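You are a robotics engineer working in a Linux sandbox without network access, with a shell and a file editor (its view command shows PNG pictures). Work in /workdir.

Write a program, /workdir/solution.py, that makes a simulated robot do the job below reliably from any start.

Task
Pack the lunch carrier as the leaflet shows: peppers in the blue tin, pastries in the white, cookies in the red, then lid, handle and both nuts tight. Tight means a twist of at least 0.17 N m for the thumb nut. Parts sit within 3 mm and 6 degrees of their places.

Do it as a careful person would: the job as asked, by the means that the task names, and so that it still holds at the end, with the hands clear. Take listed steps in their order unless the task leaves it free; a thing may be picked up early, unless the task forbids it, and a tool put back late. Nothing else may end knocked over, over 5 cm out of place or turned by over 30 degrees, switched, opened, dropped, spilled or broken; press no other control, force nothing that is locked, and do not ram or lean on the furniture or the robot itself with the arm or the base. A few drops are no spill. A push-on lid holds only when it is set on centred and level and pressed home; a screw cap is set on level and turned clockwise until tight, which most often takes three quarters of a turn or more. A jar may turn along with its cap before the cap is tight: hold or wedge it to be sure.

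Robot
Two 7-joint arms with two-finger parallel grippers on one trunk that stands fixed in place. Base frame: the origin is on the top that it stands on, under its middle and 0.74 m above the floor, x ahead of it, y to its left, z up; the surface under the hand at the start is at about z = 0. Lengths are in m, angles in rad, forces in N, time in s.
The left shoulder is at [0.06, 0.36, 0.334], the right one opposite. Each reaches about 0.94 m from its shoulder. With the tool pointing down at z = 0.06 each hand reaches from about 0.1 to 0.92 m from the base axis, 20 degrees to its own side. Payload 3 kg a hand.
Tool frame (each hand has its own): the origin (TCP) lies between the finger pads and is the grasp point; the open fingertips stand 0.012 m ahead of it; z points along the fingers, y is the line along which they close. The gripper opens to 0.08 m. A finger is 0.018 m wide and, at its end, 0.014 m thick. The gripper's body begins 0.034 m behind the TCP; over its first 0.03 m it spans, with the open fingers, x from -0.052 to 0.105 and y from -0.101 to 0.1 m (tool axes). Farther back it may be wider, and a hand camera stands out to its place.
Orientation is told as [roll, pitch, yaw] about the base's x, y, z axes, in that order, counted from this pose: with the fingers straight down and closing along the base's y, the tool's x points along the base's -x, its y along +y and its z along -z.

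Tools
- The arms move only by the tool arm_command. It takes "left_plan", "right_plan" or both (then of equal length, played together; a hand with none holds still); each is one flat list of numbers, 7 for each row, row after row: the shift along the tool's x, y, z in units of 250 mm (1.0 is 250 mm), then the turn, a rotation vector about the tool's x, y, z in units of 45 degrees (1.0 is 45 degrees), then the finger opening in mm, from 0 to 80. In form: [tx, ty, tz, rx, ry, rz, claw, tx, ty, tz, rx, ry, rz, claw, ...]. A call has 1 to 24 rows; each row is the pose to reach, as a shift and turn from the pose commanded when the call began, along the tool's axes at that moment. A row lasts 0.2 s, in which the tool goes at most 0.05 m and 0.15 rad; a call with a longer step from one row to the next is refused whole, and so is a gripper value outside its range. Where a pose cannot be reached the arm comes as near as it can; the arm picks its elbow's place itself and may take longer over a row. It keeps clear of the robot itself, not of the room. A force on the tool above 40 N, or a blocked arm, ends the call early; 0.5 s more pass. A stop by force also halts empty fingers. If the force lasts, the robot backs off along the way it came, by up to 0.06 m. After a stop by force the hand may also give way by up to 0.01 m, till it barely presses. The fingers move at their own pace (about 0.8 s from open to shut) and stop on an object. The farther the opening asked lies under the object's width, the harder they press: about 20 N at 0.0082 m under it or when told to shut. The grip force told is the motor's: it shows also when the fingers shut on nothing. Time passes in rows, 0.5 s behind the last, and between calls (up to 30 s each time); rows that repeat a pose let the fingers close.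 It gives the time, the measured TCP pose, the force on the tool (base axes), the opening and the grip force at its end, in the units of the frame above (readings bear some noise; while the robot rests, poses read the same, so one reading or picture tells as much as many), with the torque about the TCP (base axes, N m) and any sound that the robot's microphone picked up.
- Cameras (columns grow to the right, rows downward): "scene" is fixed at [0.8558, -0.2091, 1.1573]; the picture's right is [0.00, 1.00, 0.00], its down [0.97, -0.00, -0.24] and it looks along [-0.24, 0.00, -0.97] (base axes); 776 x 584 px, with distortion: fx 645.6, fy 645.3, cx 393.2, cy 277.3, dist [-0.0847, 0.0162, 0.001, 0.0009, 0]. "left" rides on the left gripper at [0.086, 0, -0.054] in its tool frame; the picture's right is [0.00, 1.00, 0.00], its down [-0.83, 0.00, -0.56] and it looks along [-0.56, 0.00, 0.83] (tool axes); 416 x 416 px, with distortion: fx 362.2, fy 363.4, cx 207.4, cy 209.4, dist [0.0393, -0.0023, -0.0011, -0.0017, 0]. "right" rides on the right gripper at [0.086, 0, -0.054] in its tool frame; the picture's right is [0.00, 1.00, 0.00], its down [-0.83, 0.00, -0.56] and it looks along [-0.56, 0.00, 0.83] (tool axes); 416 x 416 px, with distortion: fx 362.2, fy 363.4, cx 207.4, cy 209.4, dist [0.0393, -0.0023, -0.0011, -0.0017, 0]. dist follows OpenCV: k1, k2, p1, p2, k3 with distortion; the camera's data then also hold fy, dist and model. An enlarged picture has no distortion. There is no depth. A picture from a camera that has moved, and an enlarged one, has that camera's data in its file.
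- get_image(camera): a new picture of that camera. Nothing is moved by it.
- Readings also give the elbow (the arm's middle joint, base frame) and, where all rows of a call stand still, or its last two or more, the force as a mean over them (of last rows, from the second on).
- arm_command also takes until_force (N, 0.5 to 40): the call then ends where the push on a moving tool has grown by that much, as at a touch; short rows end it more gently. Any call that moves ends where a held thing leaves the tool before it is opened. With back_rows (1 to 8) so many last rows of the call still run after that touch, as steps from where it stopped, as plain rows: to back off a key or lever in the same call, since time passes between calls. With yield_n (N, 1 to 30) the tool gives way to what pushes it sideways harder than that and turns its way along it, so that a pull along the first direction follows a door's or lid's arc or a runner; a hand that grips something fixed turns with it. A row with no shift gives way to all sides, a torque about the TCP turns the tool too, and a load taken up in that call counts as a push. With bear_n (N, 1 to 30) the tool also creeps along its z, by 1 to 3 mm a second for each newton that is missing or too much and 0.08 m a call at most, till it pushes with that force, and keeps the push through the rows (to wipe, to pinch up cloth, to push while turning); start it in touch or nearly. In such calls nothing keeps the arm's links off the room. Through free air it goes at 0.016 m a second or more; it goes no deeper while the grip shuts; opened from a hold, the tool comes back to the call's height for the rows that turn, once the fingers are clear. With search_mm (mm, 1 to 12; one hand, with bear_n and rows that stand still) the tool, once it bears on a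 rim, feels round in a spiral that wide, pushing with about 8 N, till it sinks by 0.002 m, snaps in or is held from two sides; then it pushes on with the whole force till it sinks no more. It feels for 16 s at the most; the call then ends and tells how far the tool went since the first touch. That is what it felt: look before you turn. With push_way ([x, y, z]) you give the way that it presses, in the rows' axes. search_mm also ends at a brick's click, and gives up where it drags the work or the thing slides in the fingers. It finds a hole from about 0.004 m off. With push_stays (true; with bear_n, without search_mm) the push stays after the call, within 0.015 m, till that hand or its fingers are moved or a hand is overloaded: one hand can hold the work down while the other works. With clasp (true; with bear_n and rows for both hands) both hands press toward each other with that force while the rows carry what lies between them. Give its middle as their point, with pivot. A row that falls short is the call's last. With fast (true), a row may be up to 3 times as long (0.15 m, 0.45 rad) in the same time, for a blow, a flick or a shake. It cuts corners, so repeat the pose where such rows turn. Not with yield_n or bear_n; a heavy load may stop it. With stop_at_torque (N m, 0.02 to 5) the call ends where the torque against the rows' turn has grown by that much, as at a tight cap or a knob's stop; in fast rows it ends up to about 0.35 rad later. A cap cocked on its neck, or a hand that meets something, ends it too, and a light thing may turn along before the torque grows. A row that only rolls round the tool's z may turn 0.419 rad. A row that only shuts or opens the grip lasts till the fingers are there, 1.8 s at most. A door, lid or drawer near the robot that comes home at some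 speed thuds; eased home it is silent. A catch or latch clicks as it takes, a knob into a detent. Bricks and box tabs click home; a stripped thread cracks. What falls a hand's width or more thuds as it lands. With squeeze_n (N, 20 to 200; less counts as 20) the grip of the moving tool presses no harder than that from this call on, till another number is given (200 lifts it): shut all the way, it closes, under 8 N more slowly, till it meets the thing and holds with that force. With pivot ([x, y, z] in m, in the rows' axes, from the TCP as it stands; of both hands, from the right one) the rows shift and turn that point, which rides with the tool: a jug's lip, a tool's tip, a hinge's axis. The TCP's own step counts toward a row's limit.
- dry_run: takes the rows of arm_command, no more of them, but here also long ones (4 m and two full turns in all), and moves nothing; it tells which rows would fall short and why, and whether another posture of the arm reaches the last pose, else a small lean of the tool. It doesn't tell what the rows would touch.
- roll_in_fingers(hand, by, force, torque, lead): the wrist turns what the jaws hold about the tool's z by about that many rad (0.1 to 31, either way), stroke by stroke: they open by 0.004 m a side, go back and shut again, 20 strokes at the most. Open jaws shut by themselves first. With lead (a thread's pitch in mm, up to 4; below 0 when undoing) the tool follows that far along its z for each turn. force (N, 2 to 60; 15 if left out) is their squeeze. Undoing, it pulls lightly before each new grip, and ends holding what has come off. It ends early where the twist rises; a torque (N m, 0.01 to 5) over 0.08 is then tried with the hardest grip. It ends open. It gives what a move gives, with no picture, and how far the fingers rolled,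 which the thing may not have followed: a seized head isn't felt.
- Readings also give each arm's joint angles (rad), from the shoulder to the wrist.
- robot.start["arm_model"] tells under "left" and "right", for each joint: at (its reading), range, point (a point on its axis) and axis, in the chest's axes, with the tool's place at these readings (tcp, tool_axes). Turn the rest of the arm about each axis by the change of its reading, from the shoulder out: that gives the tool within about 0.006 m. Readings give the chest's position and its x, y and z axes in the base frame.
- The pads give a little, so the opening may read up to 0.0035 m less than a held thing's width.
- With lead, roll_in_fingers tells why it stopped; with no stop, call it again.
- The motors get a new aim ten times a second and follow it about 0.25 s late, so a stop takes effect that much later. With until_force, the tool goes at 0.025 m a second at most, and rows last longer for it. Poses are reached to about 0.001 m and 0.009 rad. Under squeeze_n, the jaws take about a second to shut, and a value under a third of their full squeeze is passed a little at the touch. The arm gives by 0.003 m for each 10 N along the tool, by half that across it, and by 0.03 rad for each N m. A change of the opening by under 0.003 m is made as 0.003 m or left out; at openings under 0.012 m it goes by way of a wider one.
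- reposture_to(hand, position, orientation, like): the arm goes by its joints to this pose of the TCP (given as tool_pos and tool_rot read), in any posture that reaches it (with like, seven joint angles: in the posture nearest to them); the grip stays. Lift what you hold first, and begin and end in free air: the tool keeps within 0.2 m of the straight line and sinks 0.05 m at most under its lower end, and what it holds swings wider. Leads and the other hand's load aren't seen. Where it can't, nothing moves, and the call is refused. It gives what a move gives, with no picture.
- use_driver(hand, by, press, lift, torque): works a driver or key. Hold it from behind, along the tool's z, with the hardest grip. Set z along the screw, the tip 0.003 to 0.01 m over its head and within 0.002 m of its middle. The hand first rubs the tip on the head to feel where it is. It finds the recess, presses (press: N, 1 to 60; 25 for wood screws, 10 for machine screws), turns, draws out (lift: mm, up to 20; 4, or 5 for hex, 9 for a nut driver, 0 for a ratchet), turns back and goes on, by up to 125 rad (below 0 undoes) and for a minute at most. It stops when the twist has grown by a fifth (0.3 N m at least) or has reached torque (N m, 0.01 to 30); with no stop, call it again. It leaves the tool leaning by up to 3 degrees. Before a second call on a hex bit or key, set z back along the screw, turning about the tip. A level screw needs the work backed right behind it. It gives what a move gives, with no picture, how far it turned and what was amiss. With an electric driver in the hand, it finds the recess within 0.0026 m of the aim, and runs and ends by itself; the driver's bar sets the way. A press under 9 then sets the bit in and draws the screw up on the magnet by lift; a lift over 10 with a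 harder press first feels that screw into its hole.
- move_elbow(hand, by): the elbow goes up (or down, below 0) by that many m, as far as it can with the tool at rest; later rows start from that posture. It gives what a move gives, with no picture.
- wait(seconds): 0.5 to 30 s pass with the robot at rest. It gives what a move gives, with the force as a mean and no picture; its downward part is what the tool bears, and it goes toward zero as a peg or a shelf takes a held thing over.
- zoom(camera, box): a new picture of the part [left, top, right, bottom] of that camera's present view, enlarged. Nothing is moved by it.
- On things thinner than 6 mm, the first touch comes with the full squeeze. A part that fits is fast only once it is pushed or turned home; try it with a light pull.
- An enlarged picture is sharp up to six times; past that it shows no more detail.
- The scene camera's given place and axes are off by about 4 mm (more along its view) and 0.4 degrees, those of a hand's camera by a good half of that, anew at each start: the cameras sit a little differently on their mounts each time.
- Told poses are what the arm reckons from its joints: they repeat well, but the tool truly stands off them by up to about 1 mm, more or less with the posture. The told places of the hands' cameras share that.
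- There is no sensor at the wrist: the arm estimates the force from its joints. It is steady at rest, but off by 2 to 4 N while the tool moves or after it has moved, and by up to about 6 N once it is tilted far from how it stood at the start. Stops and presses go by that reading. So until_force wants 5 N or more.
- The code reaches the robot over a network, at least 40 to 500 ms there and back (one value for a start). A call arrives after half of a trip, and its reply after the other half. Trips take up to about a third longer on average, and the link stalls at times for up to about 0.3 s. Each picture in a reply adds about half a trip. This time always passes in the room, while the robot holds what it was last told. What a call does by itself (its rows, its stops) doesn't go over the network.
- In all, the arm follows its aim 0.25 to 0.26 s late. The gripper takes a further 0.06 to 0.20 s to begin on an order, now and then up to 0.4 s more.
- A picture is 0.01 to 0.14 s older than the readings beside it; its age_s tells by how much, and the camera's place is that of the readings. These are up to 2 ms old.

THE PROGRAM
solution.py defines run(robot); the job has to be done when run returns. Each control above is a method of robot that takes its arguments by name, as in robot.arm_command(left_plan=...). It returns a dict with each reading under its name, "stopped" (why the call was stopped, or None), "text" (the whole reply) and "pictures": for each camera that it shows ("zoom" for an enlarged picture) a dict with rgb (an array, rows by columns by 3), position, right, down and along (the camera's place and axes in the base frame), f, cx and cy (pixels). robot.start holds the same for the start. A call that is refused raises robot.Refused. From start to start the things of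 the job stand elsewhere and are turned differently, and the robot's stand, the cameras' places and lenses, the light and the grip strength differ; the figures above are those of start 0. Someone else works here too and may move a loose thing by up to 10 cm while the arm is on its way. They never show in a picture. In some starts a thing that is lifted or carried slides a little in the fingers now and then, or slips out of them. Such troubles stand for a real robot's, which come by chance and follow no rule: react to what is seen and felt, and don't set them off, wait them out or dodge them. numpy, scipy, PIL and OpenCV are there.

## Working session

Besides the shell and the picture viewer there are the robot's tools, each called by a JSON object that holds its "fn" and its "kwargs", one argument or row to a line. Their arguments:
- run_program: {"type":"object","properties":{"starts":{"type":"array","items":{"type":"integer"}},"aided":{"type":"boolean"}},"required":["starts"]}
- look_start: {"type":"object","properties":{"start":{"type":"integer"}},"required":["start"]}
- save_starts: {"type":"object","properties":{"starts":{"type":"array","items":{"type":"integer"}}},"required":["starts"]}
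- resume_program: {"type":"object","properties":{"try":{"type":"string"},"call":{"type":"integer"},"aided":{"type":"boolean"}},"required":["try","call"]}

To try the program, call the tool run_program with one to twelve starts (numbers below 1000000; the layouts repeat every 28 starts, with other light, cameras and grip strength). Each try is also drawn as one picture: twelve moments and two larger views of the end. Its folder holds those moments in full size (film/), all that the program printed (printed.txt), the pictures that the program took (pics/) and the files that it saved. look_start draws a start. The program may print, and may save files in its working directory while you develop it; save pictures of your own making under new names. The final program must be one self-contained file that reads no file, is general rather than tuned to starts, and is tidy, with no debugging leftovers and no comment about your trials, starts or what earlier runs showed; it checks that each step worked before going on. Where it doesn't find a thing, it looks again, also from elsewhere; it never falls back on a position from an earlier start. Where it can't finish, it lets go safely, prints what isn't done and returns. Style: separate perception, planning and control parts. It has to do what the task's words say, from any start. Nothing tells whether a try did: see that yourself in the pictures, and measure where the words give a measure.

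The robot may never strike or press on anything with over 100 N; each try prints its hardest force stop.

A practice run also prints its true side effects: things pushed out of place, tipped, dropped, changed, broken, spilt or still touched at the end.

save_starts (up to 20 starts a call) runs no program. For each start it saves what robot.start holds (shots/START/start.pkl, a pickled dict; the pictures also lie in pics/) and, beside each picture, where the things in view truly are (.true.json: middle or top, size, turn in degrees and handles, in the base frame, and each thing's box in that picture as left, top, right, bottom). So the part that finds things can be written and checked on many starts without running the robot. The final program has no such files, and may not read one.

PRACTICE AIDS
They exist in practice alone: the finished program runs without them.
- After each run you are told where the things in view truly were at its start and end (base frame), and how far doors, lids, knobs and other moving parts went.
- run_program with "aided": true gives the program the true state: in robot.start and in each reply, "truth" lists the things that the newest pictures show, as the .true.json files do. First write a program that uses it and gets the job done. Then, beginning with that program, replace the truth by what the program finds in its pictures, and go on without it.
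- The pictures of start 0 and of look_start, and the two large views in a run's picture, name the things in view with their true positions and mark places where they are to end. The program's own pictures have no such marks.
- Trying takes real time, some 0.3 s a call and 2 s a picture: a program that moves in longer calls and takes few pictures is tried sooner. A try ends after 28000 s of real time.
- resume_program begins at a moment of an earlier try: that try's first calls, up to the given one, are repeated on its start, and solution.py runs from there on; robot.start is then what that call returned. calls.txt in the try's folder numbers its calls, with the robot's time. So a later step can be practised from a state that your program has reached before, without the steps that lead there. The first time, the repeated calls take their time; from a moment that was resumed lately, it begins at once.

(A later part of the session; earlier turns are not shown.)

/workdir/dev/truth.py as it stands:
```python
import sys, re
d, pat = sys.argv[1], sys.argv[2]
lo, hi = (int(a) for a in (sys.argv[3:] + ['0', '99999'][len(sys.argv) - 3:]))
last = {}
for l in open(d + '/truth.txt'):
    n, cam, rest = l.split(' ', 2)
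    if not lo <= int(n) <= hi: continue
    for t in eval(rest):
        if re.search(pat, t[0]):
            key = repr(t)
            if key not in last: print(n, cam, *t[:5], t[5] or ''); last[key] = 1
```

{"fn": "run_program", "kwargs": {
  "starts": [69,70,71,73,76,78,81,82,83,93,85,86],
  "aided": true
}}

```text
start 69: the program ran to its end; ended at 993 s after 588 calls; force stops 0; side effects: none; picture: runs/035_start69/film.png
truly, at the start (base frame, m): carrier frame middle [0.536, -0.18, 0.082], turned 19.0 degrees; blue food tin middle [0.599, -0.381, 0.036], turned -104.0 degrees; white food tin middle [0.614, -0.604, 0.03], turned 115.0 degrees; red food tin middle [0.319, -0.393, 0.023], turned 155.0 degrees; stuffed pepper middle [0.641, -0.049, 0.029], turned -110.0 degrees; stuffed pepper middle [0.63, 0.058, 0.029], turned 90.0 degrees; stuffed pepper middle [0.65, 0.119, 0.029], turned 17.0 degrees; stuffed pepper middle [0.59, 0.201, 0.029], turned 109.0 degrees; coiled pastry middle [0.555, -0.015, 0.019], turned 90.0 degrees; coiled pastry middle [0.548, 0.094, 0.019], turned -169.0 degrees; syrup cookie middle [0.459, -0.019, 0.019], turned -38.0 degrees; syrup cookie middle [0.478, 0.058, 0.019], turned 90.0 degrees; syrup cookie middle [0.415, 0.182, 0.019], turned -64.0 degrees; syrup cookie middle [0.489, 0.276, 0.016], turned 105.0 degrees; carrier lid middle [0.411, -0.622, 0.021], turned 38.0 degrees; carrier handle middle [0.388, 0.042, 0.03], turned 90.0 degrees
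truly, at the end (base frame, m): carrier frame middle [0.536, -0.179, 0.082], turned 17.0 degrees; blue food tin middle [0.536, -0.179, 0.032], turned -162.0 degrees; white food tin middle [0.536, -0.18, 0.076], turned -163.0 degrees; red food tin middle [0.536, -0.179, 0.11], turned -163.0 degrees; carrier lid middle [0.537, -0.179, 0.135], turned 55.0 degrees; carrier handle middle [0.537, -0.179, 0.17], turned 17.0 degrees; thumb nut middle [0.469, -0.2, 0.158], turned 124.0 degrees; thumb nut middle [0.603, -0.158, 0.158], turned 179.0 degrees; tin board middle [0.502, -0.476, 0.004], turned 90.0 degrees; teal t-shirt middle [0.184, -0.661, 0.031], its own corners (two of the hem, then the upper outer ends) [[0.15, -0.633, 0.002], [0.208, -0.644, 0.001], [0.27, -0.629, 0.001], [0.136, -0.698, 0.001]], the middle of its top edge [0.241, -0.676, 0.022], 20% lying open
The carrier is packed.
[588 993] end

start 70: the program ran to its end; ended at 1335 s after 734 calls; force stops 0; side effects: none; picture: runs/035_start70/film.png
truly, at the start (base frame, m): carrier frame middle [0.503, -0.186, 0.082], turned 78.0 degrees; blue food tin middle [0.588, -0.401, 0.036], turned 95.0 degrees; white food tin middle [0.648, -0.582, 0.03], turned -17.0 degrees; red food tin middle [0.281, -0.318, 0.018], turned -28.0 degrees; stuffed pepper middle [0.63, -0.02, 0.029], turned 90.0 degrees; stuffed pepper middle [0.668, 0.188, 0.029], turned 115.0 degrees; stuffed pepper middle [0.549, 0.308, 0.019], turned -4.0 degrees; stuffed pepper middle [0.618, 0.297, 0.019], turned 176.0 degrees; coiled pastry middle [0.564, -0.001, 0.019], turned 81.0 degrees; coiled pastry middle [0.58, 0.133, 0.019], turned -31.0 degrees; syrup cookie middle [0.461, -0.018, 0.019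], turned -26.0 degrees; syrup cookie middle [0.478, 0.058, 0.019], turned 90.0 degrees; syrup cookie middle [0.402, 0.183, 0.019], turned -135.0 degrees; syrup cookie middle [0.455, 0.263, 0.019], turned -55.0 degrees; carrier lid middle [0.444, -0.611, 0.021], turned 171.0 degrees; carrier handle middle [0.408, 0.06, 0.03], turned 90.0 degrees
truly, at the end (base frame, m): carrier frame middle [0.508, -0.188, 0.082], turned 79.0 degrees; blue food tin middle [0.509, -0.188, 0.032], turned 79.0 degrees; white food tin middle [0.509, -0.188, 0.076], turned 79.0 degrees; red food tin middle [0.509, -0.188, 0.11], turned 79.0 degrees; carrier lid middle [0.509, -0.188, 0.135], turned -140.0 degrees; carrier handle middle [0.509, -0.187, 0.17], turned 79.0 degrees; thumb nut middle [0.496, -0.257, 0.158], turned -148.0 degrees; thumb nut middle [0.521, -0.12, 0.158], turned 124.0 degrees; tin board middle [0.522, -0.5, 0.004], turned 95.0 degrees; teal t-shirt middle [0.184, -0.661, 0.031], its own corners (two of the hem, then the upper outer ends) [[0.15, -0.633, 0.002], [0.208, -0.644, 0.001], [0.27, -0.629, 0.001], [0.136, -0.698, 0.001]], the middle of its top edge [0.241, -0.676, 0.022], 20% lying open
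While packing a cookie: the cookie is not in the fingers.
While packing a nut: the nut is not in the fingers.
While tightening the first nut: the carrier is not where it was seen.
The carrier is packed.
[734 1335] end

start 71: the program ran to its end; ended at 1198 s after 584 calls; force stops 0; side effects: none; picture: runs/035_start71/film.png
truly, at the start (base frame, m): carrier frame middle [0.461, -0.195, 0.082], turned 163.0 degrees; blue food tin middle [0.636, -0.329, 0.036], turned -82.0 degrees; white food tin middle [0.654, -0.569, 0.03], turned -72.0 degrees; red food tin middle [0.365, -0.413, 0.026], turned -97.0 degrees; stuffed pepper middle [0.665, 0.141, 0.029], turned 38.0 degrees; stuffed pepper middle [0.654, 0.072, 0.029], turned -47.0 degrees; stuffed pepper middle [0.556, 0.287, 0.021], turned 73.0 degrees; stuffed pepper middle [0.651, 0.237, 0.029], turned -13.0 degrees; coiled pastry middle [0.563, -0.014, 0.019], turned 91.0 degrees; coiled pastry middle [0.57, 0.099, 0.019], turned 171.0 degrees; syrup cookie middle [0.466, -0.052, 0.019], turned -26.0 degrees; syrup cookie middle [0.47, 0.07, 0.019], turned 5.0 degrees; syrup cookie middle [0.547, 0.19, 0.019], turned -100.0 degrees; syrup cookie middle [0.475, 0.184, 0.019], turned -4.0 degrees; carrier lid middle [0.432, -0.592, 0.021], turned 106.0 degrees; carrier handle middle [0.387, 0.043, 0.03], turned -90.0 degrees
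truly, at the end (base frame, m): carrier frame middle [0.46, -0.192, 0.082], turned 160.0 degrees; blue food tin middle [0.461, -0.192, 0.032], turned -20.0 degrees; white food tin middle [0.46, -0.193, 0.076], turned -20.0 degrees; red food tin middle [0.461, -0.192, 0.11], turned 160.0 degrees; carrier lid middle [0.461, -0.192, 0.135], turned 101.0 degrees; carrier handle middle [0.46, -0.193, 0.17], turned -20.0 degrees; thumb nut middle [0.394, -0.168, 0.157], turned 155.0 degrees; thumb nut middle [0.526, -0.216, 0.158], turned 29.0 degrees; tin board middle [0.52, -0.475, 0.004], turned 90.0 degrees; teal t-shirt middle [0.184, -0.661, 0.031], its own corners (two of the hem, then the upper outer ends) [[0.15, -0.633, 0.002], [0.208, -0.644, 0.001], [0.27, -0.629, 0.001], [0.136, -0.698, 0.001]], the middle of its top edge [0.241, -0.676, 0.022], 20% lying open
The carrier is packed.
[584 1198] end

start 73: the program ran to its end; ended at 1147 s after 601 calls; force stops 0; side effects: none; picture: runs/035_start73/film.png
truly, at the start (base frame, m): carrier frame middle [0.459, -0.164, 0.082], turned 91.0 degrees; blue food tin middle [0.646, -0.345, 0.036], turned 78.0 degrees; white food tin middle [0.634, -0.553, 0.03], turned -168.0 degrees; red food tin middle [0.348, -0.366, 0.024], turned -34.0 degrees; stuffed pepper middle [0.65, -0.054, 0.029], turned 36.0 degrees; stuffed pepper middle [0.639, 0.067, 0.029], turned 97.0 degrees; stuffed pepper middle [0.646, 0.176, 0.029], turned 131.0 degrees; stuffed pepper middle [0.42, 0.192, 0.029], turned -89.0 degrees; coiled pastry middle [0.57, -0.03, 0.019], turned -91.0 degrees; coiled pastry middle [0.555, 0.075, 0.019], turned 90.0 degrees; syrup cookie middle [0.494, -0.04, 0.019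], turned -114.0 degrees; syrup cookie middle [0.455, 0.069, 0.019], turned -172.0 degrees; syrup cookie middle [0.57, 0.275, 0.016], turned 175.0 degrees; syrup cookie middle [0.474, 0.262, 0.019], turned 139.0 degrees; carrier lid middle [0.391, -0.563, 0.021], turned -59.0 degrees; carrier handle middle [0.408, 0.06, 0.03], turned 90.0 degrees
truly, at the end (base frame, m): carrier frame middle [0.459, -0.164, 0.082], turned 90.0 degrees; blue food tin middle [0.458, -0.165, 0.032], turned 90.0 degrees; white food tin middle [0.459, -0.165, 0.076], turned -90.0 degrees; red food tin middle [0.459, -0.165, 0.11], turned -90.0 degrees; carrier lid middle [0.459, -0.165, 0.135], turned -14.0 degrees; carrier handle middle [0.458, -0.165, 0.17], turned 90.0 degrees; thumb nut middle [0.458, -0.094, 0.158], turned 152.0 degrees; thumb nut middle [0.459, -0.234, 0.158], turned -99.0 degrees; tin board middle [0.52, -0.475, 0.004], turned 90.0 degrees; teal t-shirt middle [0.184, -0.661, 0.031], its own corners (two of the hem, then the upper outer ends) [[0.15, -0.633, 0.002], [0.208, -0.644, 0.001], [0.27, -0.629, 0.001], [0.136, -0.698, 0.001]], the middle of its top edge [0.241, -0.676, 0.022], 20% lying open
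The carrier is packed.
[601 1146] end

start 76: the program ran to its end; ended at 1153 s after 666 calls; force stops 0; side effects: none; picture: runs/035_start76/film.png
truly, at the start (base frame, m): carrier frame middle [0.464, -0.197, 0.082], turned 88.0 degrees; blue food tin middle [0.619, -0.339, 0.036], turned -104.0 degrees; white food tin middle [0.576, -0.588, 0.03], turned 93.0 degrees; red food tin middle [0.384, -0.392, 0.026], turned 33.0 degrees; stuffed pepper middle [0.637, -0.07, 0.029], turned 119.0 degrees; stuffed pepper middle [0.633, 0.048, 0.029], turned 87.0 degrees; stuffed pepper middle [0.565, 0.218, 0.029], turned 67.0 degrees; stuffed pepper middle [0.645, 0.236, 0.029], turned -73.0 degrees; coiled pastry middle [0.554, -0.021, 0.019], turned 87.0 degrees; coiled pastry middle [0.639, 0.143, 0.019], turned 73.0 degrees; syrup cookie middle [0.474, -0.006, 0.019], turned -161.0 degrees; syrup cookie middle [0.481, 0.056, 0.019], turned 87.0 degrees; syrup cookie middle [0.524, 0.137, 0.019], turned 84.0 degrees; syrup cookie middle [0.489, 0.212, 0.019], turned 87.0 degrees; carrier handle middle [0.411, 0.061, 0.03], turned 87.0 degrees; thumb nut middle [0.554, 0.287, 0.006], turned 23.0 degrees
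truly, at the end (base frame, m): carrier frame middle [0.462, -0.199, 0.082], turned 86.0 degrees; blue food tin middle [0.463, -0.199, 0.032], turned -95.0 degrees; white food tin middle [0.462, -0.2, 0.076], turned 86.0 degrees; red food tin middle [0.462, -0.199, 0.11], turned 85.0 degrees; carrier lid middle [0.463, -0.199, 0.135], turned 12.0 degrees; carrier handle middle [0.462, -0.2, 0.17], turned 86.0 degrees; thumb nut middle [0.467, -0.129, 0.158], turned 115.0 degrees; thumb nut middle [0.457, -0.269, 0.158], turned -121.0 degrees; tin board middle [0.495, -0.5, 0.004], turned 93.0 degrees; teal t-shirt middle [0.184, -0.661, 0.031], its own corners (two of the hem, then the upper outer ends) [[0.15, -0.633, 0.002], [0.208, -0.644, 0.001], [0.27, -0.629, 0.001], [0.136, -0.698, 0.001]], the middle of its top edge [0.241, -0.676, 0.022], 20% lying open
While packing a pastry: the pastry is not in the fingers.
While packing a pastry: the pastry is not in the fingers.
While packing a pastry: the pastry is not in the fingers.
The carrier is packed.
[666 1153] end

start 78: the program ran to its end; ended at 820 s after 279 calls; force stops 0; side effects: none; picture: runs/035_start78/film.png
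truly, at the start (base frame, m): carrier frame middle [0.419, -0.203, 0.082], turned -165.0 degrees; blue food tin middle [0.64, -0.367, 0.036], turned 26.0 degrees; white food tin middle [0.634, -0.599, 0.03], turned -52.0 degrees; red food tin middle [0.276, -0.382, 0.018], turned 14.0 degrees; stuffed pepper middle [0.67, -0.051, 0.029], turned -57.0 degrees; stuffed pepper middle [0.655, 0.054, 0.029], turned 22.0 degrees; stuffed pepper middle [0.474, 0.148, 0.029], turned 73.0 degrees; stuffed pepper middle [0.631, 0.243, 0.029], turned -102.0 degrees; coiled pastry middle [0.583, -0.022, 0.019], turned -76.0 degrees; coiled pastry middle [0.567, 0.107, 0.019], turned 164.0 degrees; syrup cookie middle [0.507, -0.036, 0.019], turned -62.0 degrees; syrup cookie middle [0.497, 0.043, 0.019], turned -174.0 degrees; syrup cookie middle [0.545, 0.288, 0.014], turned 57.0 degrees; syrup cookie middle [0.42, 0.209, 0.019], turned 35.0 degrees; carrier lid middle [0.396, -0.592, 0.021], turned 1.0 degrees; carrier handle middle [0.347, 0.107, 0.009], turned -85.0 degrees
truly, at the end (base frame, m): carrier frame middle [0.419, -0.203, 0.082], turned -165.0 degrees; blue food tin middle [0.419, -0.202, 0.032], turned 15.0 degrees; white food tin middle [0.634, -0.599, 0.03], turned -52.0 degrees; red food tin middle [0.276, -0.382, 0.018], turned 14.0 degrees; stuffed pepper middle [0.435, -0.176, 0.031], turned -87.0 degrees; stuffed pepper middle [0.402, -0.231, 0.031], turned -38.0 degrees; stuffed pepper middle [0.394, -0.188, 0.031], turned -17.0 degrees; stuffed pepper middle [0.631, 0.243, 0.029], turned -102.0 degrees; coiled pastry middle [0.583, -0.022, 0.019], turned -76.0 degrees; coiled pastry middle [0.567, 0.107, 0.019], turned 164.0 degrees; syrup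 cookie middle [0.507, -0.036, 0.019], turned -62.0 degrees; syrup cookie middle [0.497, 0.043, 0.019], turned -174.0 degrees; syrup cookie middle [0.545, 0.288, 0.013], turned 57.0 degrees; syrup cookie middle [0.42, 0.209, 0.019], turned 35.0 degrees; carrier lid middle [0.396, -0.592, 0.021], turned 1.0 degrees; carrier handle middle [0.347, 0.107, 0.009], turned -85.0 degrees
While packing a pepper: the pepper met something on its way into the blue tin.
While packing a pepper: the pepper does not sit in its place.
While packing a pepper: there is no room for the hand at the pepper.
While packing a pepper: there is no room for the hand at the pepper.
While packing a pepper: there is no room for the hand at the pepper.
While packing a pepper: there is no room for the hand at the pepper.
While packing a pepper: there is no room for the hand at the pepper.
Not done: packing a pepper, packing a pepper, packing a white tin, packing a pastry, packing a pastry, packing a red tin, packing a cookie, packing a cookie, packing a cookie, packing a cookie, packing a lid, packing a handle, packing a nut, packing a nut, running the second nut down, tightening the first nut, tightening the second nut.
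[279 820] end

start 81: the program ran to its end; ended at 983 s after 596 calls; force stops 0; side effects: none; picture: runs/035_start81/film.png
truly, at the start (base frame, m): carrier frame middle [0.53, -0.175, 0.082], turned -22.0 degrees; blue food tin middle [0.595, -0.382, 0.036], turned 90.0 degrees; white food tin middle [0.658, -0.598, 0.03], turned -73.0 degrees; red food tin middle [0.361, -0.362, 0.025], turned -85.0 degrees; stuffed pepper middle [0.644, -0.004, 0.029], turned 51.0 degrees; stuffed pepper middle [0.63, 0.058, 0.029], turned 90.0 degrees; stuffed pepper middle [0.479, 0.178, 0.029], turned 172.0 degrees; stuffed pepper middle [0.606, 0.195, 0.029], turned -167.0 degrees; coiled pastry middle [0.547, -0.039, 0.019], turned 69.0 degrees; coiled pastry middle [0.562, 0.095, 0.019], turned 148.0 degrees; syrup cookie middle [0.478, -0.02, 0.019], turned 90.0 degrees; syrup cookie middle [0.478, 0.058, 0.019], turned 90.0 degrees; syrup cookie middle [0.429, 0.279, 0.015], turned -6.0 degrees; syrup cookie middle [0.642, 0.283, 0.015], turned 108.0 degrees; carrier lid middle [0.386, -0.623, 0.021], turned 92.0 degrees; carrier handle middle [0.408, 0.06, 0.03], turned 90.0 degrees
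truly, at the end (base frame, m): carrier frame middle [0.53, -0.174, 0.082], turned -22.0 degrees; blue food tin middle [0.529, -0.175, 0.032], turned 158.0 degrees; white food tin middle [0.53, -0.175, 0.076], turned -22.0 degrees; red food tin middle [0.529, -0.174, 0.11], turned 158.0 degrees; carrier lid middle [0.529, -0.174, 0.135], turned 70.0 degrees; carrier handle middle [0.53, -0.175, 0.17], turned 158.0 degrees; thumb nut middle [0.595, -0.201, 0.158], turned 175.0 degrees; thumb nut middle [0.465, -0.148, 0.158], turned 108.0 degrees; tin board middle [0.52, -0.475, 0.004], turned 90.0 degrees; teal t-shirt middle [0.184, -0.661, 0.031], its own corners (two of the hem, then the upper outer ends) [[0.15, -0.633, 0.002], [0.208, -0.644, 0.001], [0.27, -0.629, 0.001], [0.136, -0.698, 0.001]], the middle of its top edge [0.241, -0.676, 0.022], 20% lying open
The carrier is packed.
[596 983] end

start 82: the program ran to its end; ended at 1282 s after 639 calls; force stops 0; side effects: none; picture: runs/035_start82/film.png
truly, at the start (base frame, m): carrier frame middle [0.46, -0.168, 0.082], turned 91.0 degrees; blue food tin middle [0.636, -0.333, 0.036], turned -124.0 degrees; white food tin middle [0.639, -0.544, 0.03], turned 142.0 degrees; red food tin middle [0.438, -0.39, 0.026], turned 92.0 degrees; stuffed pepper middle [0.648, -0.042, 0.029], turned -59.0 degrees; stuffed pepper middle [0.63, 0.058, 0.029], turned 90.0 degrees; stuffed pepper middle [0.591, 0.189, 0.029], turned -33.0 degrees; stuffed pepper middle [0.599, 0.257, 0.029], turned 25.0 degrees; coiled pastry middle [0.555, -0.015, 0.019], turned 90.0 degrees; coiled pastry middle [0.555, 0.075, 0.019], turned 90.0 degrees; syrup cookie middle [0.478, -0.02, 0.019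], turned 90.0 degrees; syrup cookie middle [0.478, 0.058, 0.019], turned 90.0 degrees; syrup cookie middle [0.478, 0.136, 0.019], turned 90.0 degrees; syrup cookie middle [0.444, 0.289, 0.011], turned 97.0 degrees; carrier lid middle [0.431, -0.605, 0.021], turned 45.0 degrees; carrier handle middle [0.408, 0.06, 0.03], turned 90.0 degrees
truly, at the end (base frame, m): carrier frame middle [0.458, -0.168, 0.082], turned 93.0 degrees; blue food tin middle [0.458, -0.168, 0.032], turned -87.0 degrees; white food tin middle [0.458, -0.168, 0.076], turned 94.0 degrees; red food tin middle [0.458, -0.167, 0.11], turned 93.0 degrees; carrier lid middle [0.459, -0.167, 0.135], turned 108.0 degrees; carrier handle middle [0.459, -0.167, 0.17], turned 93.0 degrees; thumb nut middle [0.454, -0.098, 0.157], turned 84.0 degrees; thumb nut middle [0.461, -0.238, 0.158], turned -104.0 degrees; tin board middle [0.517, -0.48, 0.004], turned 92.0 degrees; teal t-shirt middle [0.184, -0.661, 0.031], its own corners (two of the hem, then the upper outer ends) [[0.15, -0.633, 0.002], [0.208, -0.644, 0.001], [0.27, -0.629, 0.001], [0.136, -0.698, 0.001]], the middle of its top edge [0.241, -0.676, 0.022], 20% lying open
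While packing a white tin: the white tin does not sit in its place.
While packing a red tin: the red tin is not in the fingers.
The carrier is packed.
[639 1282] end

start 83: the program ran to its end; ended at 1098 s after 633 calls; force stops 0; side effects: none; picture: runs/035_start83/film.png
truly, at the start (base frame, m): carrier frame middle [0.43, -0.215, 0.082], turned -7.0 degrees; blue food tin middle [0.604, -0.379, 0.036], turned -98.0 degrees; white food tin middle [0.603, -0.576, 0.03], turned 32.0 degrees; red food tin middle [0.309, -0.409, 0.023], turned 170.0 degrees; stuffed pepper middle [0.63, -0.02, 0.029], turned 90.0 degrees; stuffed pepper middle [0.604, -0.106, 0.019], turned 148.0 degrees; stuffed pepper middle [0.578, 0.287, 0.021], turned -54.0 degrees; stuffed pepper middle [0.629, 0.159, 0.029], turned 101.0 degrees; coiled pastry middle [0.555, -0.015, 0.019], turned 90.0 degrees; coiled pastry middle [0.555, 0.075, 0.019], turned 90.0 degrees; syrup cookie middle [0.478, -0.02, 0.019], turned 90.0 degrees; syrup cookie middle [0.478, 0.058, 0.019], turned 90.0 degrees; syrup cookie middle [0.532, 0.148, 0.019], turned -129.0 degrees; syrup cookie middle [0.438, 0.282, 0.015], turned -34.0 degrees; carrier lid middle [0.419, -0.59, 0.021], turned 90.0 degrees; carrier handle middle [0.408, 0.06, 0.03], turned 90.0 degrees
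truly, at the end (base frame, m): carrier frame middle [0.428, -0.216, 0.082], turned -10.0 degrees; blue food tin middle [0.428, -0.216, 0.032], turned -9.0 degrees; white food tin middle [0.428, -0.216, 0.076], turned -10.0 degrees; red food tin middle [0.428, -0.216, 0.11], turned 171.0 degrees; carrier lid middle [0.428, -0.216, 0.135], turned 81.0 degrees; carrier handle middle [0.427, -0.216, 0.17], turned -10.0 degrees; thumb nut middle [0.359, -0.205, 0.157], turned 138.0 degrees; thumb nut middle [0.497, -0.228, 0.158], turned 113.0 degrees; tin board middle [0.494, -0.496, 0.004], turned 90.0 degrees; teal t-shirt middle [0.184, -0.661, 0.031], its own corners (two of the hem, then the upper outer ends) [[0.15, -0.633, 0.002], [0.208, -0.644, 0.001], [0.27, -0.629, 0.001], [0.136, -0.698, 0.001]], the middle of its top edge [0.241, -0.676, 0.022], 20% lying open
The carrier is packed.
[633 1098] end

start 93: the program ran to its end; ended at 1108 s after 580 calls; force stops 0; side effects: none; picture: runs/035_start93/film.png
truly, at the start (base frame, m): carrier frame middle [0.406, -0.188, 0.082], turned 179.0 degrees; blue food tin middle [0.618, -0.38, 0.036], turned 142.0 degrees; white food tin middle [0.616, -0.599, 0.03], turned -70.0 degrees; red food tin middle [0.344, -0.321, 0.023], turned 0.0 degrees; stuffed pepper middle [0.63, -0.02, 0.029], turned 90.0 degrees; stuffed pepper middle [0.63, 0.058, 0.029], turned 90.0 degrees; stuffed pepper middle [0.63, 0.136, 0.029], turned 90.0 degrees; stuffed pepper middle [0.537, 0.252, 0.029], turned -171.0 degrees; coiled pastry middle [0.548, -0.053, 0.019], turned 168.0 degrees; coiled pastry middle [0.556, 0.149, 0.019], turned -49.0 degrees; syrup cookie middle [0.478, -0.02, 0.019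], turned 90.0 degrees; syrup cookie middle [0.478, 0.058, 0.019], turned 90.0 degrees; syrup cookie middle [0.478, 0.136, 0.019], turned 90.0 degrees; syrup cookie middle [0.641, 0.216, 0.019], turned -75.0 degrees; carrier lid middle [0.431, -0.499, 0.021], turned -156.0 degrees; carrier handle middle [0.399, 0.033, 0.03], turned 72.0 degrees
truly, at the end (base frame, m): carrier frame middle [0.407, -0.188, 0.082], turned 178.0 degrees; blue food tin middle [0.407, -0.187, 0.032], turned 177.0 degrees; white food tin middle [0.408, -0.188, 0.076], turned -3.0 degrees; red food tin middle [0.407, -0.188, 0.11], turned -3.0 degrees; carrier lid middle [0.408, -0.187, 0.135], turned -158.0 degrees; carrier handle middle [0.408, -0.187, 0.17], turned -3.0 degrees; thumb nut middle [0.337, -0.185, 0.158], turned 42.0 degrees; thumb nut middle [0.477, -0.191, 0.158], turned -54.0 degrees; tin board middle [0.52, -0.475, 0.004], turned 90.0 degrees; teal t-shirt middle [0.184, -0.661, 0.031], its own corners (two of the hem, then the upper outer ends) [[0.15, -0.633, 0.002], [0.208, -0.644, 0.001], [0.27, -0.629, 0.001], [0.136, -0.698, 0.001]], the middle of its top edge [0.241, -0.676, 0.022], 20% lying open
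The carrier is packed.
[580 1107] end

start 85: the program ran to its end; ended at 1493 s after 784 calls; force stops 0; side effects: none; picture: runs/035_start85/film.png
truly, at the start (base frame, m): carrier frame middle [0.508, -0.178, 0.082], turned 87.0 degrees; blue food tin middle [0.6, -0.429, 0.036], turned -179.0 degrees; white food tin middle [0.583, -0.614, 0.03], turned -102.0 degrees; red food tin middle [0.379, -0.391, 0.026], turned 35.0 degrees; stuffed pepper middle [0.636, -0.102, 0.019], turned 22.0 degrees; stuffed pepper middle [0.703, 0.042, 0.02], turned 99.0 degrees; stuffed pepper middle [0.617, 0.112, 0.029], turned -90.0 degrees; stuffed pepper middle [0.563, 0.206, 0.029], turned 166.0 degrees; coiled pastry middle [0.555, -0.015, 0.019], turned 90.0 degrees; coiled pastry middle [0.645, 0.212, 0.019], turned -166.0 degrees; syrup cookie middle [0.539, 0.067, 0.019], turned 148.0 degrees; syrup cookie middle [0.478, 0.058, 0.019], turned 90.0 degrees; syrup cookie middle [0.393, 0.26, 0.019], turned 19.0 degrees; syrup cookie middle [0.487, 0.212, 0.019], turned 94.0 degrees; carrier lid middle [0.429, -0.558, 0.021], turned 86.0 degrees; carrier handle middle [0.408, 0.06, 0.03], turned 90.0 degrees
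truly, at the end (base frame, m): carrier frame middle [0.509, -0.179, 0.082], turned 85.0 degrees; blue food tin middle [0.508, -0.179, 0.032], turned -94.0 degrees; white food tin middle [0.508, -0.179, 0.076], turned -94.0 degrees; red food tin middle [0.509, -0.178, 0.11], turned 85.0 degrees; carrier lid middle [0.51, -0.178, 0.135], turned 127.0 degrees; carrier handle middle [0.509, -0.178, 0.17], turned 85.0 degrees; thumb nut middle [0.514, -0.109, 0.158], turned -175.0 degrees; thumb nut middle [0.503, -0.248, 0.157], turned 117.0 degrees; tin board middle [0.51, -0.47, 0.004], turned 86.0 degrees; teal t-shirt middle [0.184, -0.661, 0.031], its own corners (two of the hem, then the upper outer ends) [[0.15, -0.633, 0.002], [0.208, -0.644, 0.001], [0.27, -0.629, 0.001], [0.136, -0.698, 0.001]], the middle of its top edge [0.241, -0.676, 0.022], 20% lying open
While tightening the first nut: a nut does not get tight.
The carrier is packed.
[784 1493] end

start 86: the program ran to its end; ended at 1493 s after 713 calls; force stops 0; side effects: none; picture: runs/035_start86/film.png
truly, at the start (base frame, m): carrier frame middle [0.506, -0.17, 0.082], turned -153.0 degrees; blue food tin middle [0.576, -0.423, 0.036], turned -24.0 degrees; white food tin middle [0.658, -0.619, 0.03], turned 88.0 degrees; red food tin middle [0.341, -0.441, 0.023], turned 43.0 degrees; stuffed pepper middle [0.656, -0.1, 0.019], turned -179.0 degrees; stuffed pepper middle [0.657, 0.025, 0.029], turned -33.0 degrees; stuffed pepper middle [0.631, 0.21, 0.029], turned 49.0 degrees; stuffed pepper middle [0.653, 0.308, 0.019], turned -11.0 degrees; coiled pastry middle [0.542, -0.02, 0.019], turned 173.0 degrees; coiled pastry middle [0.555, 0.075, 0.019], turned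 90.0 degrees; syrup cookie middle [0.478, -0.02, 0.019], turned 90.0 degrees; syrup cookie middle [0.478, 0.058, 0.019], turned 90.0 degrees; syrup cookie middle [0.412, 0.18, 0.019], turned 144.0 degrees; syrup cookie middle [0.401, 0.259, 0.019], turned -30.0 degrees; carrier lid middle [0.39, -0.616, 0.021], turned 82.0 degrees; carrier handle middle [0.408, 0.06, 0.03], turned 90.0 degrees
truly, at the end (base frame, m): carrier frame middle [0.504, -0.167, 0.082], turned -156.0 degrees; blue food tin middle [0.504, -0.168, 0.032], turned 24.0 degrees; white food tin middle [0.504, -0.168, 0.076], turned -156.0 degrees; red food tin middle [0.505, -0.167, 0.11], turned 24.0 degrees; carrier lid middle [0.505, -0.167, 0.135], turned 76.0 degrees; carrier handle middle [0.503, -0.167, 0.17], turned 25.0 degrees; thumb nut middle [0.568, -0.139, 0.158], turned -54.0 degrees; thumb nut middle [0.44, -0.196, 0.157], turned -1.0 degrees; tin board middle [0.52, -0.475, 0.004], turned 90.0 degrees; teal t-shirt middle [0.184, -0.661, 0.031], its own corners (two of the hem, then the upper outer ends) [[0.15, -0.633, 0.002], [0.208, -0.644, 0.001], [0.27, -0.629, 0.001], [0.136, -0.698, 0.001]], the middle of its top edge [0.241, -0.676, 0.022], 20% lying open
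While packing a red tin: it found no way there; nothing moved.
While packing a red tin: it found no way there; nothing moved.
While packing a red tin: it found no way there; nothing moved.
While packing a red tin: it found no way there; nothing moved.
While packing a red tin: it found no way there; nothing moved.
The carrier is packed.
[708 1493] end
```

```bash
cd /workdir; grep -cE "leant" runs/035_*/log.txt | tr '\n' ' '; echo; grep -hE "twist ->" runs/035_*/log.txt | awk '{printf "%s ", $(NF-2)}'; echo; grep -n "MISHAP" runs/035_start78/log.txt | head -3; L=$(grep -n "MISHAP" runs/035_start78/log.txt | head -1 | cut -d: -f1); sed -n "$((L-22)),$((L+14))p" runs/035_start78/log.txt | cut -c1-290
```

```text
runs/035_start69/log.txt:0 runs/035_start70/log.txt:0 runs/035_start71/log.txt:0 runs/035_start73/log.txt:0 runs/035_start76/log.txt:0 runs/035_start78/log.txt:0 runs/035_start81/log.txt:0 runs/035_start82/log.txt:0 runs/035_start83/log.txt:0 runs/035_start85/log.txt:0 runs/035_start86/log.txt:0 runs/035_start93/log.txt:0 
0.33 0.29 0.25 0.22 0.34 0.24 0.32 0.27 0.30 0.27 0.29 0.21 0.25 0.05 0.25 0.25 0.21 0.21 0.15 0.11 0.11 0.16 0.13 0.15 0.04 0.25 0.18 0.20 0.23 0.24 0.26 
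145:[  97  206.5] MISHAP in fill the pepper met something on its way into the blue tin
192:[ 128  297.2] MISHAP in confirm the pepper does not sit in its place
196:[ 128  297.2] MISHAP in confirm the pepper does not sit in its place
[  81  174.4] fill pepper
[  81  174.4] fetch pepper
[  81  174.4] inspect pepper
[  82  179.8]     arm {'left_plan': 10} l [529.7 115.8 190.9] h150.1 F[1.1 0.2 0.5] Tz0.04 w41.9/0.0  
[  84  183.3]     arm {'left_plan': 12} l [515.4 197.1 191.4] h-130.1 F[-0.3 -1.   1. ] Tz-0.2 w41.9/0.1  
[  85  183.3]  fit018 locate | pepper p=[473.59 148.37   8.  ] yaw=0.0 tilt=0.0 q=0.71 d=[0. 0. 0.] r=[0. 0. 0.] slips [[-0.2, 0.7, 0.5], [0.2, -0.7, 1.1]] pepper at [473.37 147.88  28.7 ] lodges False cpu 1
[  85  183.3] inspect -> pepper p=[473.59 148.37   8.  ] yaw=0.0 tilt=0.0 q=0.71 cpu 1.4
[  85  183.3] choose pepper  
[  87  183.3] choose -> left pick [473.59 142.17  41.  ] h-90 lean 13 release [ 396.71 -189.08   43.3 ] h-30 lean 13 gripcost 0 cpu 0.7
[  87  183.3] pick pepper 
[  88  187.8]     arm {'left_plan': 7} l [473.1 142.5  85.8] h-90.1 F[-1.5 -1.1  1. ] Tz0.29 w51.9/0.1  
[  89  187.8]  fit019 pick | pepper p=[473.75 147.84   8.  ] yaw=-90.0 tilt=0.0 q=0.72 d=[ 0.16 -0.53  0.  ] r=[ 0. -0.  0.] slips [[-0.0, 0.0, -0.2]] 
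[  90  190.9]     arm {'left_plan': 3, 'until_force': 6.0} l [473.9 141.5  41. ] h-90.2 F[-1.1 -0.3  3.3] Tz0.16 w51.9/0.2  
[  91  192.4]     arm {'left_plan': 1, 'squeeze_n': 20} l [473.9 141.4  41.2] h-90.2 F[-1.2  0.   3.3] Tz0.16 w36.9/12.1  
[  92  193.5]     arm {'left_plan': 2} l [473.6 141.8  65.6] h-90.3 F[-1.4 -0.6 -0.5] Tz-0.08 w36.9/11.7  
[  93  193.5]  fit020 holds | pepper p=[473.79 146.95  31.31] yaw=-90.0 tilt=0.4 q=0.69 d=[ 0.05 -1.28 -1.09] r=[-0.02 -0.53  0.08] slips [[-0.2, 0.3, 0.3]] paint 1.00 cpu 0.1
[  93  193.5] pick -> True cpu 0.5
[  94  196.9]     arm {'left_plan': 10} l [ 396.2 -189.5  212.8] h-30.3 F[-1.2  1.6  0.3] Tz0.11 w36.9/11.6  
[  96  196.9] gauge left  blue tin
[  96  196.9]  fit021 gauge | pepper p=[ 392.59 -187.09  179.78] yaw=-30.0 tilt=0.5 q=0.69 d=[ 1.14 -0.22  1.24] r=[-0.23  0.24 -0.05] | blue tin p=[ 420.25 -203.42    4.3 ] yaw=15.0 tilt=0.0 q=0.70 d=[ 1.13 -1.34 -0.  ] r=[-0.   -0.    0.11] slips [[0.6, -1.4, 1.0], [-1.8, 0.6, -0.2]] pai
[  96  196.9] gauge -> load in tool [-3.28  0.55 33.13] nominal [-1.38  0.   33.55] rot [-0.27  0.35 -0.26] cpu 1.2
[  97  206.5]     arm {'left_plan': 8, 'until_force': 6.0} l [ 396.8 -189.8   51. ] h-30.3 F[-1.1  0.3  1.5] Tz0.03 w36.9/11.6 l changed by as much as was asked; the commanded pose now lies on the row's line, as far along as the tool got 
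[  97  206.5] MISHAP in fill the pepper met something on its way into the blue tin
[  97  206.5] take_stock
[  98  208.1]     arm {'left_plan': 4} l [ 397.1 -190.   212.2] h-30.3 F[-0.8 -0.6 -0.2] Tz0.01 w36.9/12.3  
[  99  208.1]  fit022 holds | pepper p=[ 393.3  -187.3   177.69] yaw=-30.1 tilt=0.0 q=0.75 d=[-0.54  0.32 -1.45] r=[-0.04  0.18 -0.02] slips [[0.1, -0.1, 0.3]] paint 1.00 cpu 0.1
[  99  208.1] set_down left 
[ 100  211.8]     arm {'left_plan': 10} l [472.7 142.7  67.5] h-90.3 F[ 1.  -1.5  1.2] Tz0.23 w36.9/12.5  
[ 101  213.5]     arm {'left_plan': 2, 'until_force': 6.0} l [472.9 143.   43.6] h-90.2 F[-0.8 -0.4 -0.6] Tz0.06 w36.9/11.6  
[ 102  214.7]     arm {'left_plan': 1} l [473.2 143.2  43.6] h-90.1 F[-1.2 -0.1  0.3] Tz0.08 w51.9/0.1  
[ 103  215.6]     arm {'left_plan': 1} l [473.  143.8  83.3] h-90.1 F[ 0.1 -1.7  0.3] Tz-0.18 w51.9/0.0  
[ 104  217.1]     arm {'left_plan': 3} l [473.2 143.2 217.5] h-90.1 F[-0.5  0.  -0.6] Tz0.07 w51.9/0.0  
[ 104  217.1] survey
[ 105  222.0]     arm {'left_plan': 20, 'right_plan': 20} l [398.4 148.9 461.1] h0.0 F[ 0.1 -0.7  2.1] Tz0.18 w51.9/0.1 r [ 308.  -420.   485.3] h-0.3 F[ 1.9  0.  -0.3] Tz-0.03 w20.7/0.0  
[ 106  223.1]     elbow right [-0.55 -0.83  0.22  2.34  0.07  1.81 -0.4 ]  
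[ 109  226.0]     arm {'left_plan': 6, 'right_plan': 6} l [561.  250.  357.1] h0.0 F[-1.4 -0.4  0.9] Tz0.09 w51.9/0.1 r [ 520.8 -279.7  426.5] h-0.1 F[-1.9 -1.4  0.4] Tz-0.21 w20.7/0.0  
[ 112  229.4]     arm {'left_plan': 6, 'right_plan': 6} l [560.9  29.4 357. ] h0.0 F[-1.6  0.3  1.3] Tz0.17 w51.9/0.1 r [ 540.7 -519.1  426.6] h0.0 F[-2.1  0.4  0.6] Tz-0.06 w20.7/0.1  
```

```bash
cd /workdir && sed -n "180,262p" runs/035_start78/log.txt | grep -v "^[a-z]* *[a-z]* p=" | cut -c1-300; python3 dev/truth.py runs/035_start78 pepper 120 175 | cut -c1-250 | head -20
```

```text
[ 124  259.6] seek 
[ 125  293.7]     arm {'right_plan': 18} r [ 419.8 -266.6  223.1] h110.2 F[0.5 1.2 0.6] Tz0.08 w20.7/0.0  
[ 127  297.2]     arm {'right_plan': 12} r [ 475.  -172.   222.9] h-170.1 F[ 1.4 -2.2 -0.9] Tz-0.11 w20.7/0.1  
[ 128  297.2] confirm pepper 
[ 128  297.2]  fit023 fit_placed | pepper p=[ 397.83 -192.35   12.41] yaw=-30.0 tilt=5.9 q=0.22 d=[ 5.04 -4.7   2.  ] r=[-3.01 -5.02 -0.02] | blue tin p=[ 420.69 -202.38    4.3 ] yaw=14.7 tilt=0.0 q=0.75 d=[1.89 0.22 0.  ] r=[ 0.  -0.  -0.3] slips [[-0.5, 1.2, -2.1], [-0.3, -1.0, -1.9]] paint 0.00 c
[ 128  297.2]  fit024 fit_placed | pepper p=[ 395.3  -189.95   10.31] yaw=-30.0 tilt=0.0 q=0.18 d=[ 4.31 -3.39  0.01] r=[-0. -0. -0.] | blue tin p=[ 420.7  -202.42    4.3 ] yaw=14.7 tilt=0.0 q=0.75 d=[1.91 0.18 0.  ] r=[ 0.   -0.   -0.29] slips [[-0.5, 1.2, -2.1], [-0.2, -1.0, -1.9]] paint 0.00 cpu 
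[ 128  297.2] MISHAP in confirm the pepper does not sit in its place
[ 128  297.2] confirm pepper 
[ 128  297.2]  fit025 fit_placed | pepper p=[ 445.4  -221.44    3.46] yaw=149.8 tilt=9.8 q=0.30 d=[ 0.47 -2.43 -7.14] r=[-1.13  9.74  0.06] | blue tin p=[ 421.02 -202.43    4.3 ] yaw=14.7 tilt=0.0 q=0.75 d=[ 0.32 -0.01  0.  ] r=[ 0.   -0.   -0.01] slips [[-0.1, 1.2, -2.1], [0.0, -1.0, -1.9]] paint 0
[ 128  297.2]  fit026 fit_placed | pepper p=[ 455.06 -221.88   10.28] yaw=149.7 tilt=0.0 q=0.29 d=[ 6.63 -3.27 -0.02] r=[-0. -0.  0.] | blue tin p=[ 420.87 -202.4     4.3 ] yaw=14.7 tilt=0.0 q=0.75 d=[0.17 0.02 0.  ] r=[ 0. -0. -0.] slips [[-0.3, 1.2, -2.1], [-0.2, -1.0, -2.0]] paint 0.00 cpu 1.0
[ 128  297.2] MISHAP in confirm the pepper does not sit in its place
[ 128  297.2] seek -> False cpu 4.7
[ 128  297.2] fill pepper
[ 128  297.2] fetch pepper
[ 128  297.2] choose pepper  
[ 129  305.2]     arm {'right_plan': 8} r [ 622.1 -372.3  362.9] h140.0 F[-1.3  1.1 -1. ] Tz-0.01 w20.7/0.0  
[ 131  305.2] choose -> left pick [475.93 155.17  41.  ] h-120 lean 13 release [ 398.5  -189.35   43.3 ] h150 lean 13 gripcost 2 cpu 0.9
[ 131  305.2] pick pepper 
[ 132  310.5]     arm {'left_plan': 20} l [476.3 155.2  86.5] h-120.0 F[-1.5 -0.6  0.4] Tz0.08 w51.9/0.1  
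[ 133  310.5]  fit027 pick | pepper p=[472.54 148.81   8.  ] yaw=60.0 tilt=0.0 q=0.73 d=[-0.29 -0.99  0.  ] r=[-0.  0.  0.] slips [[-0.0, 0.0, 0.9]] 
[ 134  313.6]     arm {'left_plan': 3, 'until_force': 6.0} l [475.8 155.   41.1] h-119.8 F[-1.1 -0.4  1.6] Tz0.2 w51.9/0.1  
[ 135  315.9]     arm {'left_plan': 1, 'squeeze_n': 20} l [475.8 155.1  41.1] h-119.8 F[-1.3 -0.3  1.7] Tz0.2 w37.2/8.9  
[ 136  317.0]     arm {'left_plan': 2} l [475.4 155.6  65.8] h-119.8 F[-1.9  0.1  1.1] Tz-0.09 w37.2/8.7  
[ 137  317.0]  fit028 holds | pepper p=[471.63 149.03  32.45] yaw=60.0 tilt=0.1 q=0.62 d=[-0.25 -0.42 -0.25] r=[-0.05 -0.03 -0.01] slips [[0.1, 0.1, 0.1]] paint 1.00 cpu 0.1
[ 137  317.0] pick -> True cpu 0.5
[ 138  320.6]     arm {'left_plan': 12} l [ 399.7 -189.1  213.3] h150.3 F[-0.6  1.2  0.7] Tz0.11 w37.2/8.6  
[ 140  320.6] gauge left  blue tin
[ 140  320.6]  fit029 gauge | pepper p=[ 393.92 -185.77  179.27] yaw=-30.0 tilt=0.5 q=0.67 d=[ 0.69 -0.26 -0.67] r=[-0.41 -0.22 -0.04] | blue tin p=[ 420.69 -203.22    4.3 ] yaw=14.9 tilt=0.0 q=0.79 d=[-0.18 -0.82  0.  ] r=[ 0.   -0.    0.16] slips [[1.2, -0.6, -0.5], [-1.5, 0.5, 0.2]] paint 1.00 cp
[ 140  320.6] gauge -> load in tool [ 1.05 -0.03 34.66] nominal [ 1.38  0.   33.55] rot [-0.24  0.26  0.3 ] cpu 1.0
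[ 141  329.3]     arm {'left_plan': 8, 'until_force': 6.0} l [ 399.  -191.1   59. ] h149.8 F[-1.2 -0.2 -0.2] Tz0.09 w37.2/8.9  
[ 142  330.8]     arm {'left_plan': 1} l [ 398.9 -191.1   59. ] h149.8 F[-1.2 -0.1  0.2] Tz0.1 w41.2/0.0  
[ 143  332.3]     arm {'left_plan': 4} l [ 398.9 -190.7  217.8] h150.0 F[-1.5 -1.4  0.6] Tz-0.04 w41.2/0.1  
[ 145  335.9]     arm {'left_plan': 12} l [ 418.4 -162.4  207.9] h-134.8 F[ 0.5 -1.5  0. ] Tz-0.04 w41.2/0.1  
[ 146  335.9] confirm pepper 
[ 146  335.9]  fit030 fit_placed | pepper p=[ 393.53 -188.54    9.52] yaw=-30.1 tilt=1.1 q=0.75 d=[ 0.87 -1.15 -0.78] r=[-0.76  0.72 -0.  ] | blue tin p=[ 419.27 -202.29    4.3 ] yaw=14.8 tilt=0.0 q=0.81 d=[-1.42  0.93  0.  ] r=[ 0.   -0.   -0.06] slips [[0.0, -0.1, -0.4], [0.2, -0.0, -0.2]] paint 1
[ 146  335.9]  fit031 fit_placed | pepper p=[ 394.1  -188.08   10.09] yaw=-30.1 tilt=0.0 q=0.74 d=[ 1.18 -0.96 -0.21] r=[-0.  0.  0.] | blue tin p=[ 419.3  -202.32    4.3 ] yaw=14.8 tilt=0.0 q=0.81 d=[-1.39  0.9   0.  ] r=[ 0.    0.   -0.08] slips [[-0.0, -0.1, -0.5], [0.3, -0.1, -0.2]] paint 1.00 c
[ 146  335.9] MISHAP in confirm the pepper does not sit in its place
[ 146  335.9] take_stock
[ 147  339.3]     arm {'left_plan': 1} l [ 418.9 -161.6  217.8] h-135.0 F[ 0.4  0.4 -0.3] Tz0.03 w41.2/0.1  
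[ 147  339.3] survey
[ 148  344.4]     arm {'left_plan': 21, 'right_plan': 21} l [398.2 150.3 460.5] h0.1 F[-1.6 -0.2  0.9] Tz0.08 w41.2/0.0 r [ 307.7 -420.6  484.8] h0.0 F[ 0.1 -1.9  0.4] Tz-0.18 w20.7/0.1  
[ 151  347.8]     arm {'left_plan': 6, 'right_plan': 6} l [561.  249.  356.9] h-0.3 F[-0.5  0.4  0.4] Tz0.23 w41.2/0.2 r [ 519.2 -280.7  427.8] h-0.1 F[-0.2 -0.6 -1.4] Tz-0.1 w20.7/0.0  
[ 154  351.3]     arm {'left_plan': 6, 'right_plan': 6} l [561.1  31.5 356.9] h0.0 F[-2.7  0.   2.6] Tz0.03 w41.2/0.0 r [ 541.3 -519.3  426.5] h0.1 F[-2.4 -0.3 -0.1] Tz-0.02 w20.7/0.1  
[ 155  352.6]     elbow left [ 0.69  0.55 -0.31  1.23  0.4   1.94  0.42]  
[ 158  374.1]     arm {'left_plan': 2, 'right_plan': 2} l [567.1   0.3 356.1] h-0.1 F[-0.9 -0.4  1.7] Tz0.05 w41.2/0.2 r [ 514.3 -599.9  403.2] h0.0 F[-0.7  0.1  0.7] Tz-0.1 w20.7/0.1  
[ 161  378.2]     arm {'left_plan': 9, 'right_plan': 9} l [547.  398.  355.1] h-0.1 F[-0.5  1.   0. ] Tz0.07 w41.2/0.1 r [ 497.1 -199.6  355.7] h0.1 F[-0.3 -0.3  0.9] Tz-0.12 w20.7/0.1  
[ 164  381.2]     arm {'left_plan': 4, 'right_plan': 4} l [459.9 351.4 405.7] h0.2 F[-1.4  1.2  0.9] Tz0.12 w41.2/0.0 r [ 380.8 -299.8  407.2] h0.1 F[-1.   0.5 -0.8] Tz-0.11 w20.7/0.1  
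[ 166  381.2] survey -> 
[ 166  381.2] seek 
[ 167  413.7]     arm {'right_plan': 18} r [ 419.9 -267.2  223.3] h110.2 F[-1.4  1.4  0.1] Tz0.08 w20.7/0.0  
[ 169  417.4]     arm {'right_plan': 12} r [ 475.4 -171.7  223. ] h-169.9 F[1.4 0.7 1.2] Tz-0.03 w20.7/0.1  
[ 170  417.4] confirm pepper 
[ 170  417.4]  fit032 fit_placed | pepper p=[ 395.57 -188.11   10.5 ] yaw=-29.9 tilt=0.6 q=0.78 d=[ 4.69 -1.82  0.2 ] r=[0.64 0.04 0.  ] | blue tin p=[ 420.71 -202.4     4.3 ] yaw=14.8 tilt=0.0 q=0.75 d=[1.98 0.13 0.  ] r=[ 0.   -0.   -0.27] slips [[-0.6, 1.1, -2.0], [-0.2, -1.1, -1.9]] paint 1.00 c
[ 170  417.4]  fit033 fit_placed | pepper p=[ 395.48 -188.44   10.32] yaw=-29.9 tilt=0.0 q=0.78 d=[ 4.58 -1.92  0.02] r=[ 0.  0. -0.] | blue tin p=[ 420.63 -202.44    4.3 ] yaw=14.8 tilt=0.0 q=0.74 d=[1.91 0.1  0.  ] r=[ 0.   -0.   -0.25] slips [[-0.6, 1.1, -2.0], [-0.1, -1.0, -1.8]] paint 1.00 cpu 
[ 170  417.4] MISHAP in confirm the pepper does not sit in its place
[ 170  417.4] confirm pepper 
[ 170  417.4]  fit034 fit_placed | pepper p=[ 445.52 -221.57    3.55] yaw=149.9 tilt=9.2 q=0.31 d=[ 0.42 -2.75 -7.01] r=[-0.7   9.14  0.06] | blue tin p=[ 421.06 -202.38    4.3 ] yaw=14.8 tilt=0.0 q=0.75 d=[0.43 0.06 0.  ] r=[ 0.   -0.   -0.02] slips [[-0.2, 1.2, -2.0], [0.1, -1.1, -2.0]] paint 0.00
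120 right stuffed pepper [0.435, -0.176, 0.031] -87.0 0 [0.01, 0.051] 
120 right stuffed pepper [0.402, -0.231, 0.031] -38.0 0 [0.01, 0.051] 
120 right stuffed pepper [0.473, 0.15, 0.029] 73.0 0 [0.008, 0.049] 
120 right stuffed pepper [0.631, 0.243, 0.029] -102.0 0 [0.008, 0.049] 
137 left stuffed pepper [0.473, 0.15, 0.053] 73.0 0 [0.033, 0.074] 
139 right stuffed pepper [0.394, -0.186, 0.201] -17.0 0 [0.18, 0.222] 
144 left stuffed pepper [0.394, -0.188, 0.031] -17.0 0 [0.01, 0.051] 
```

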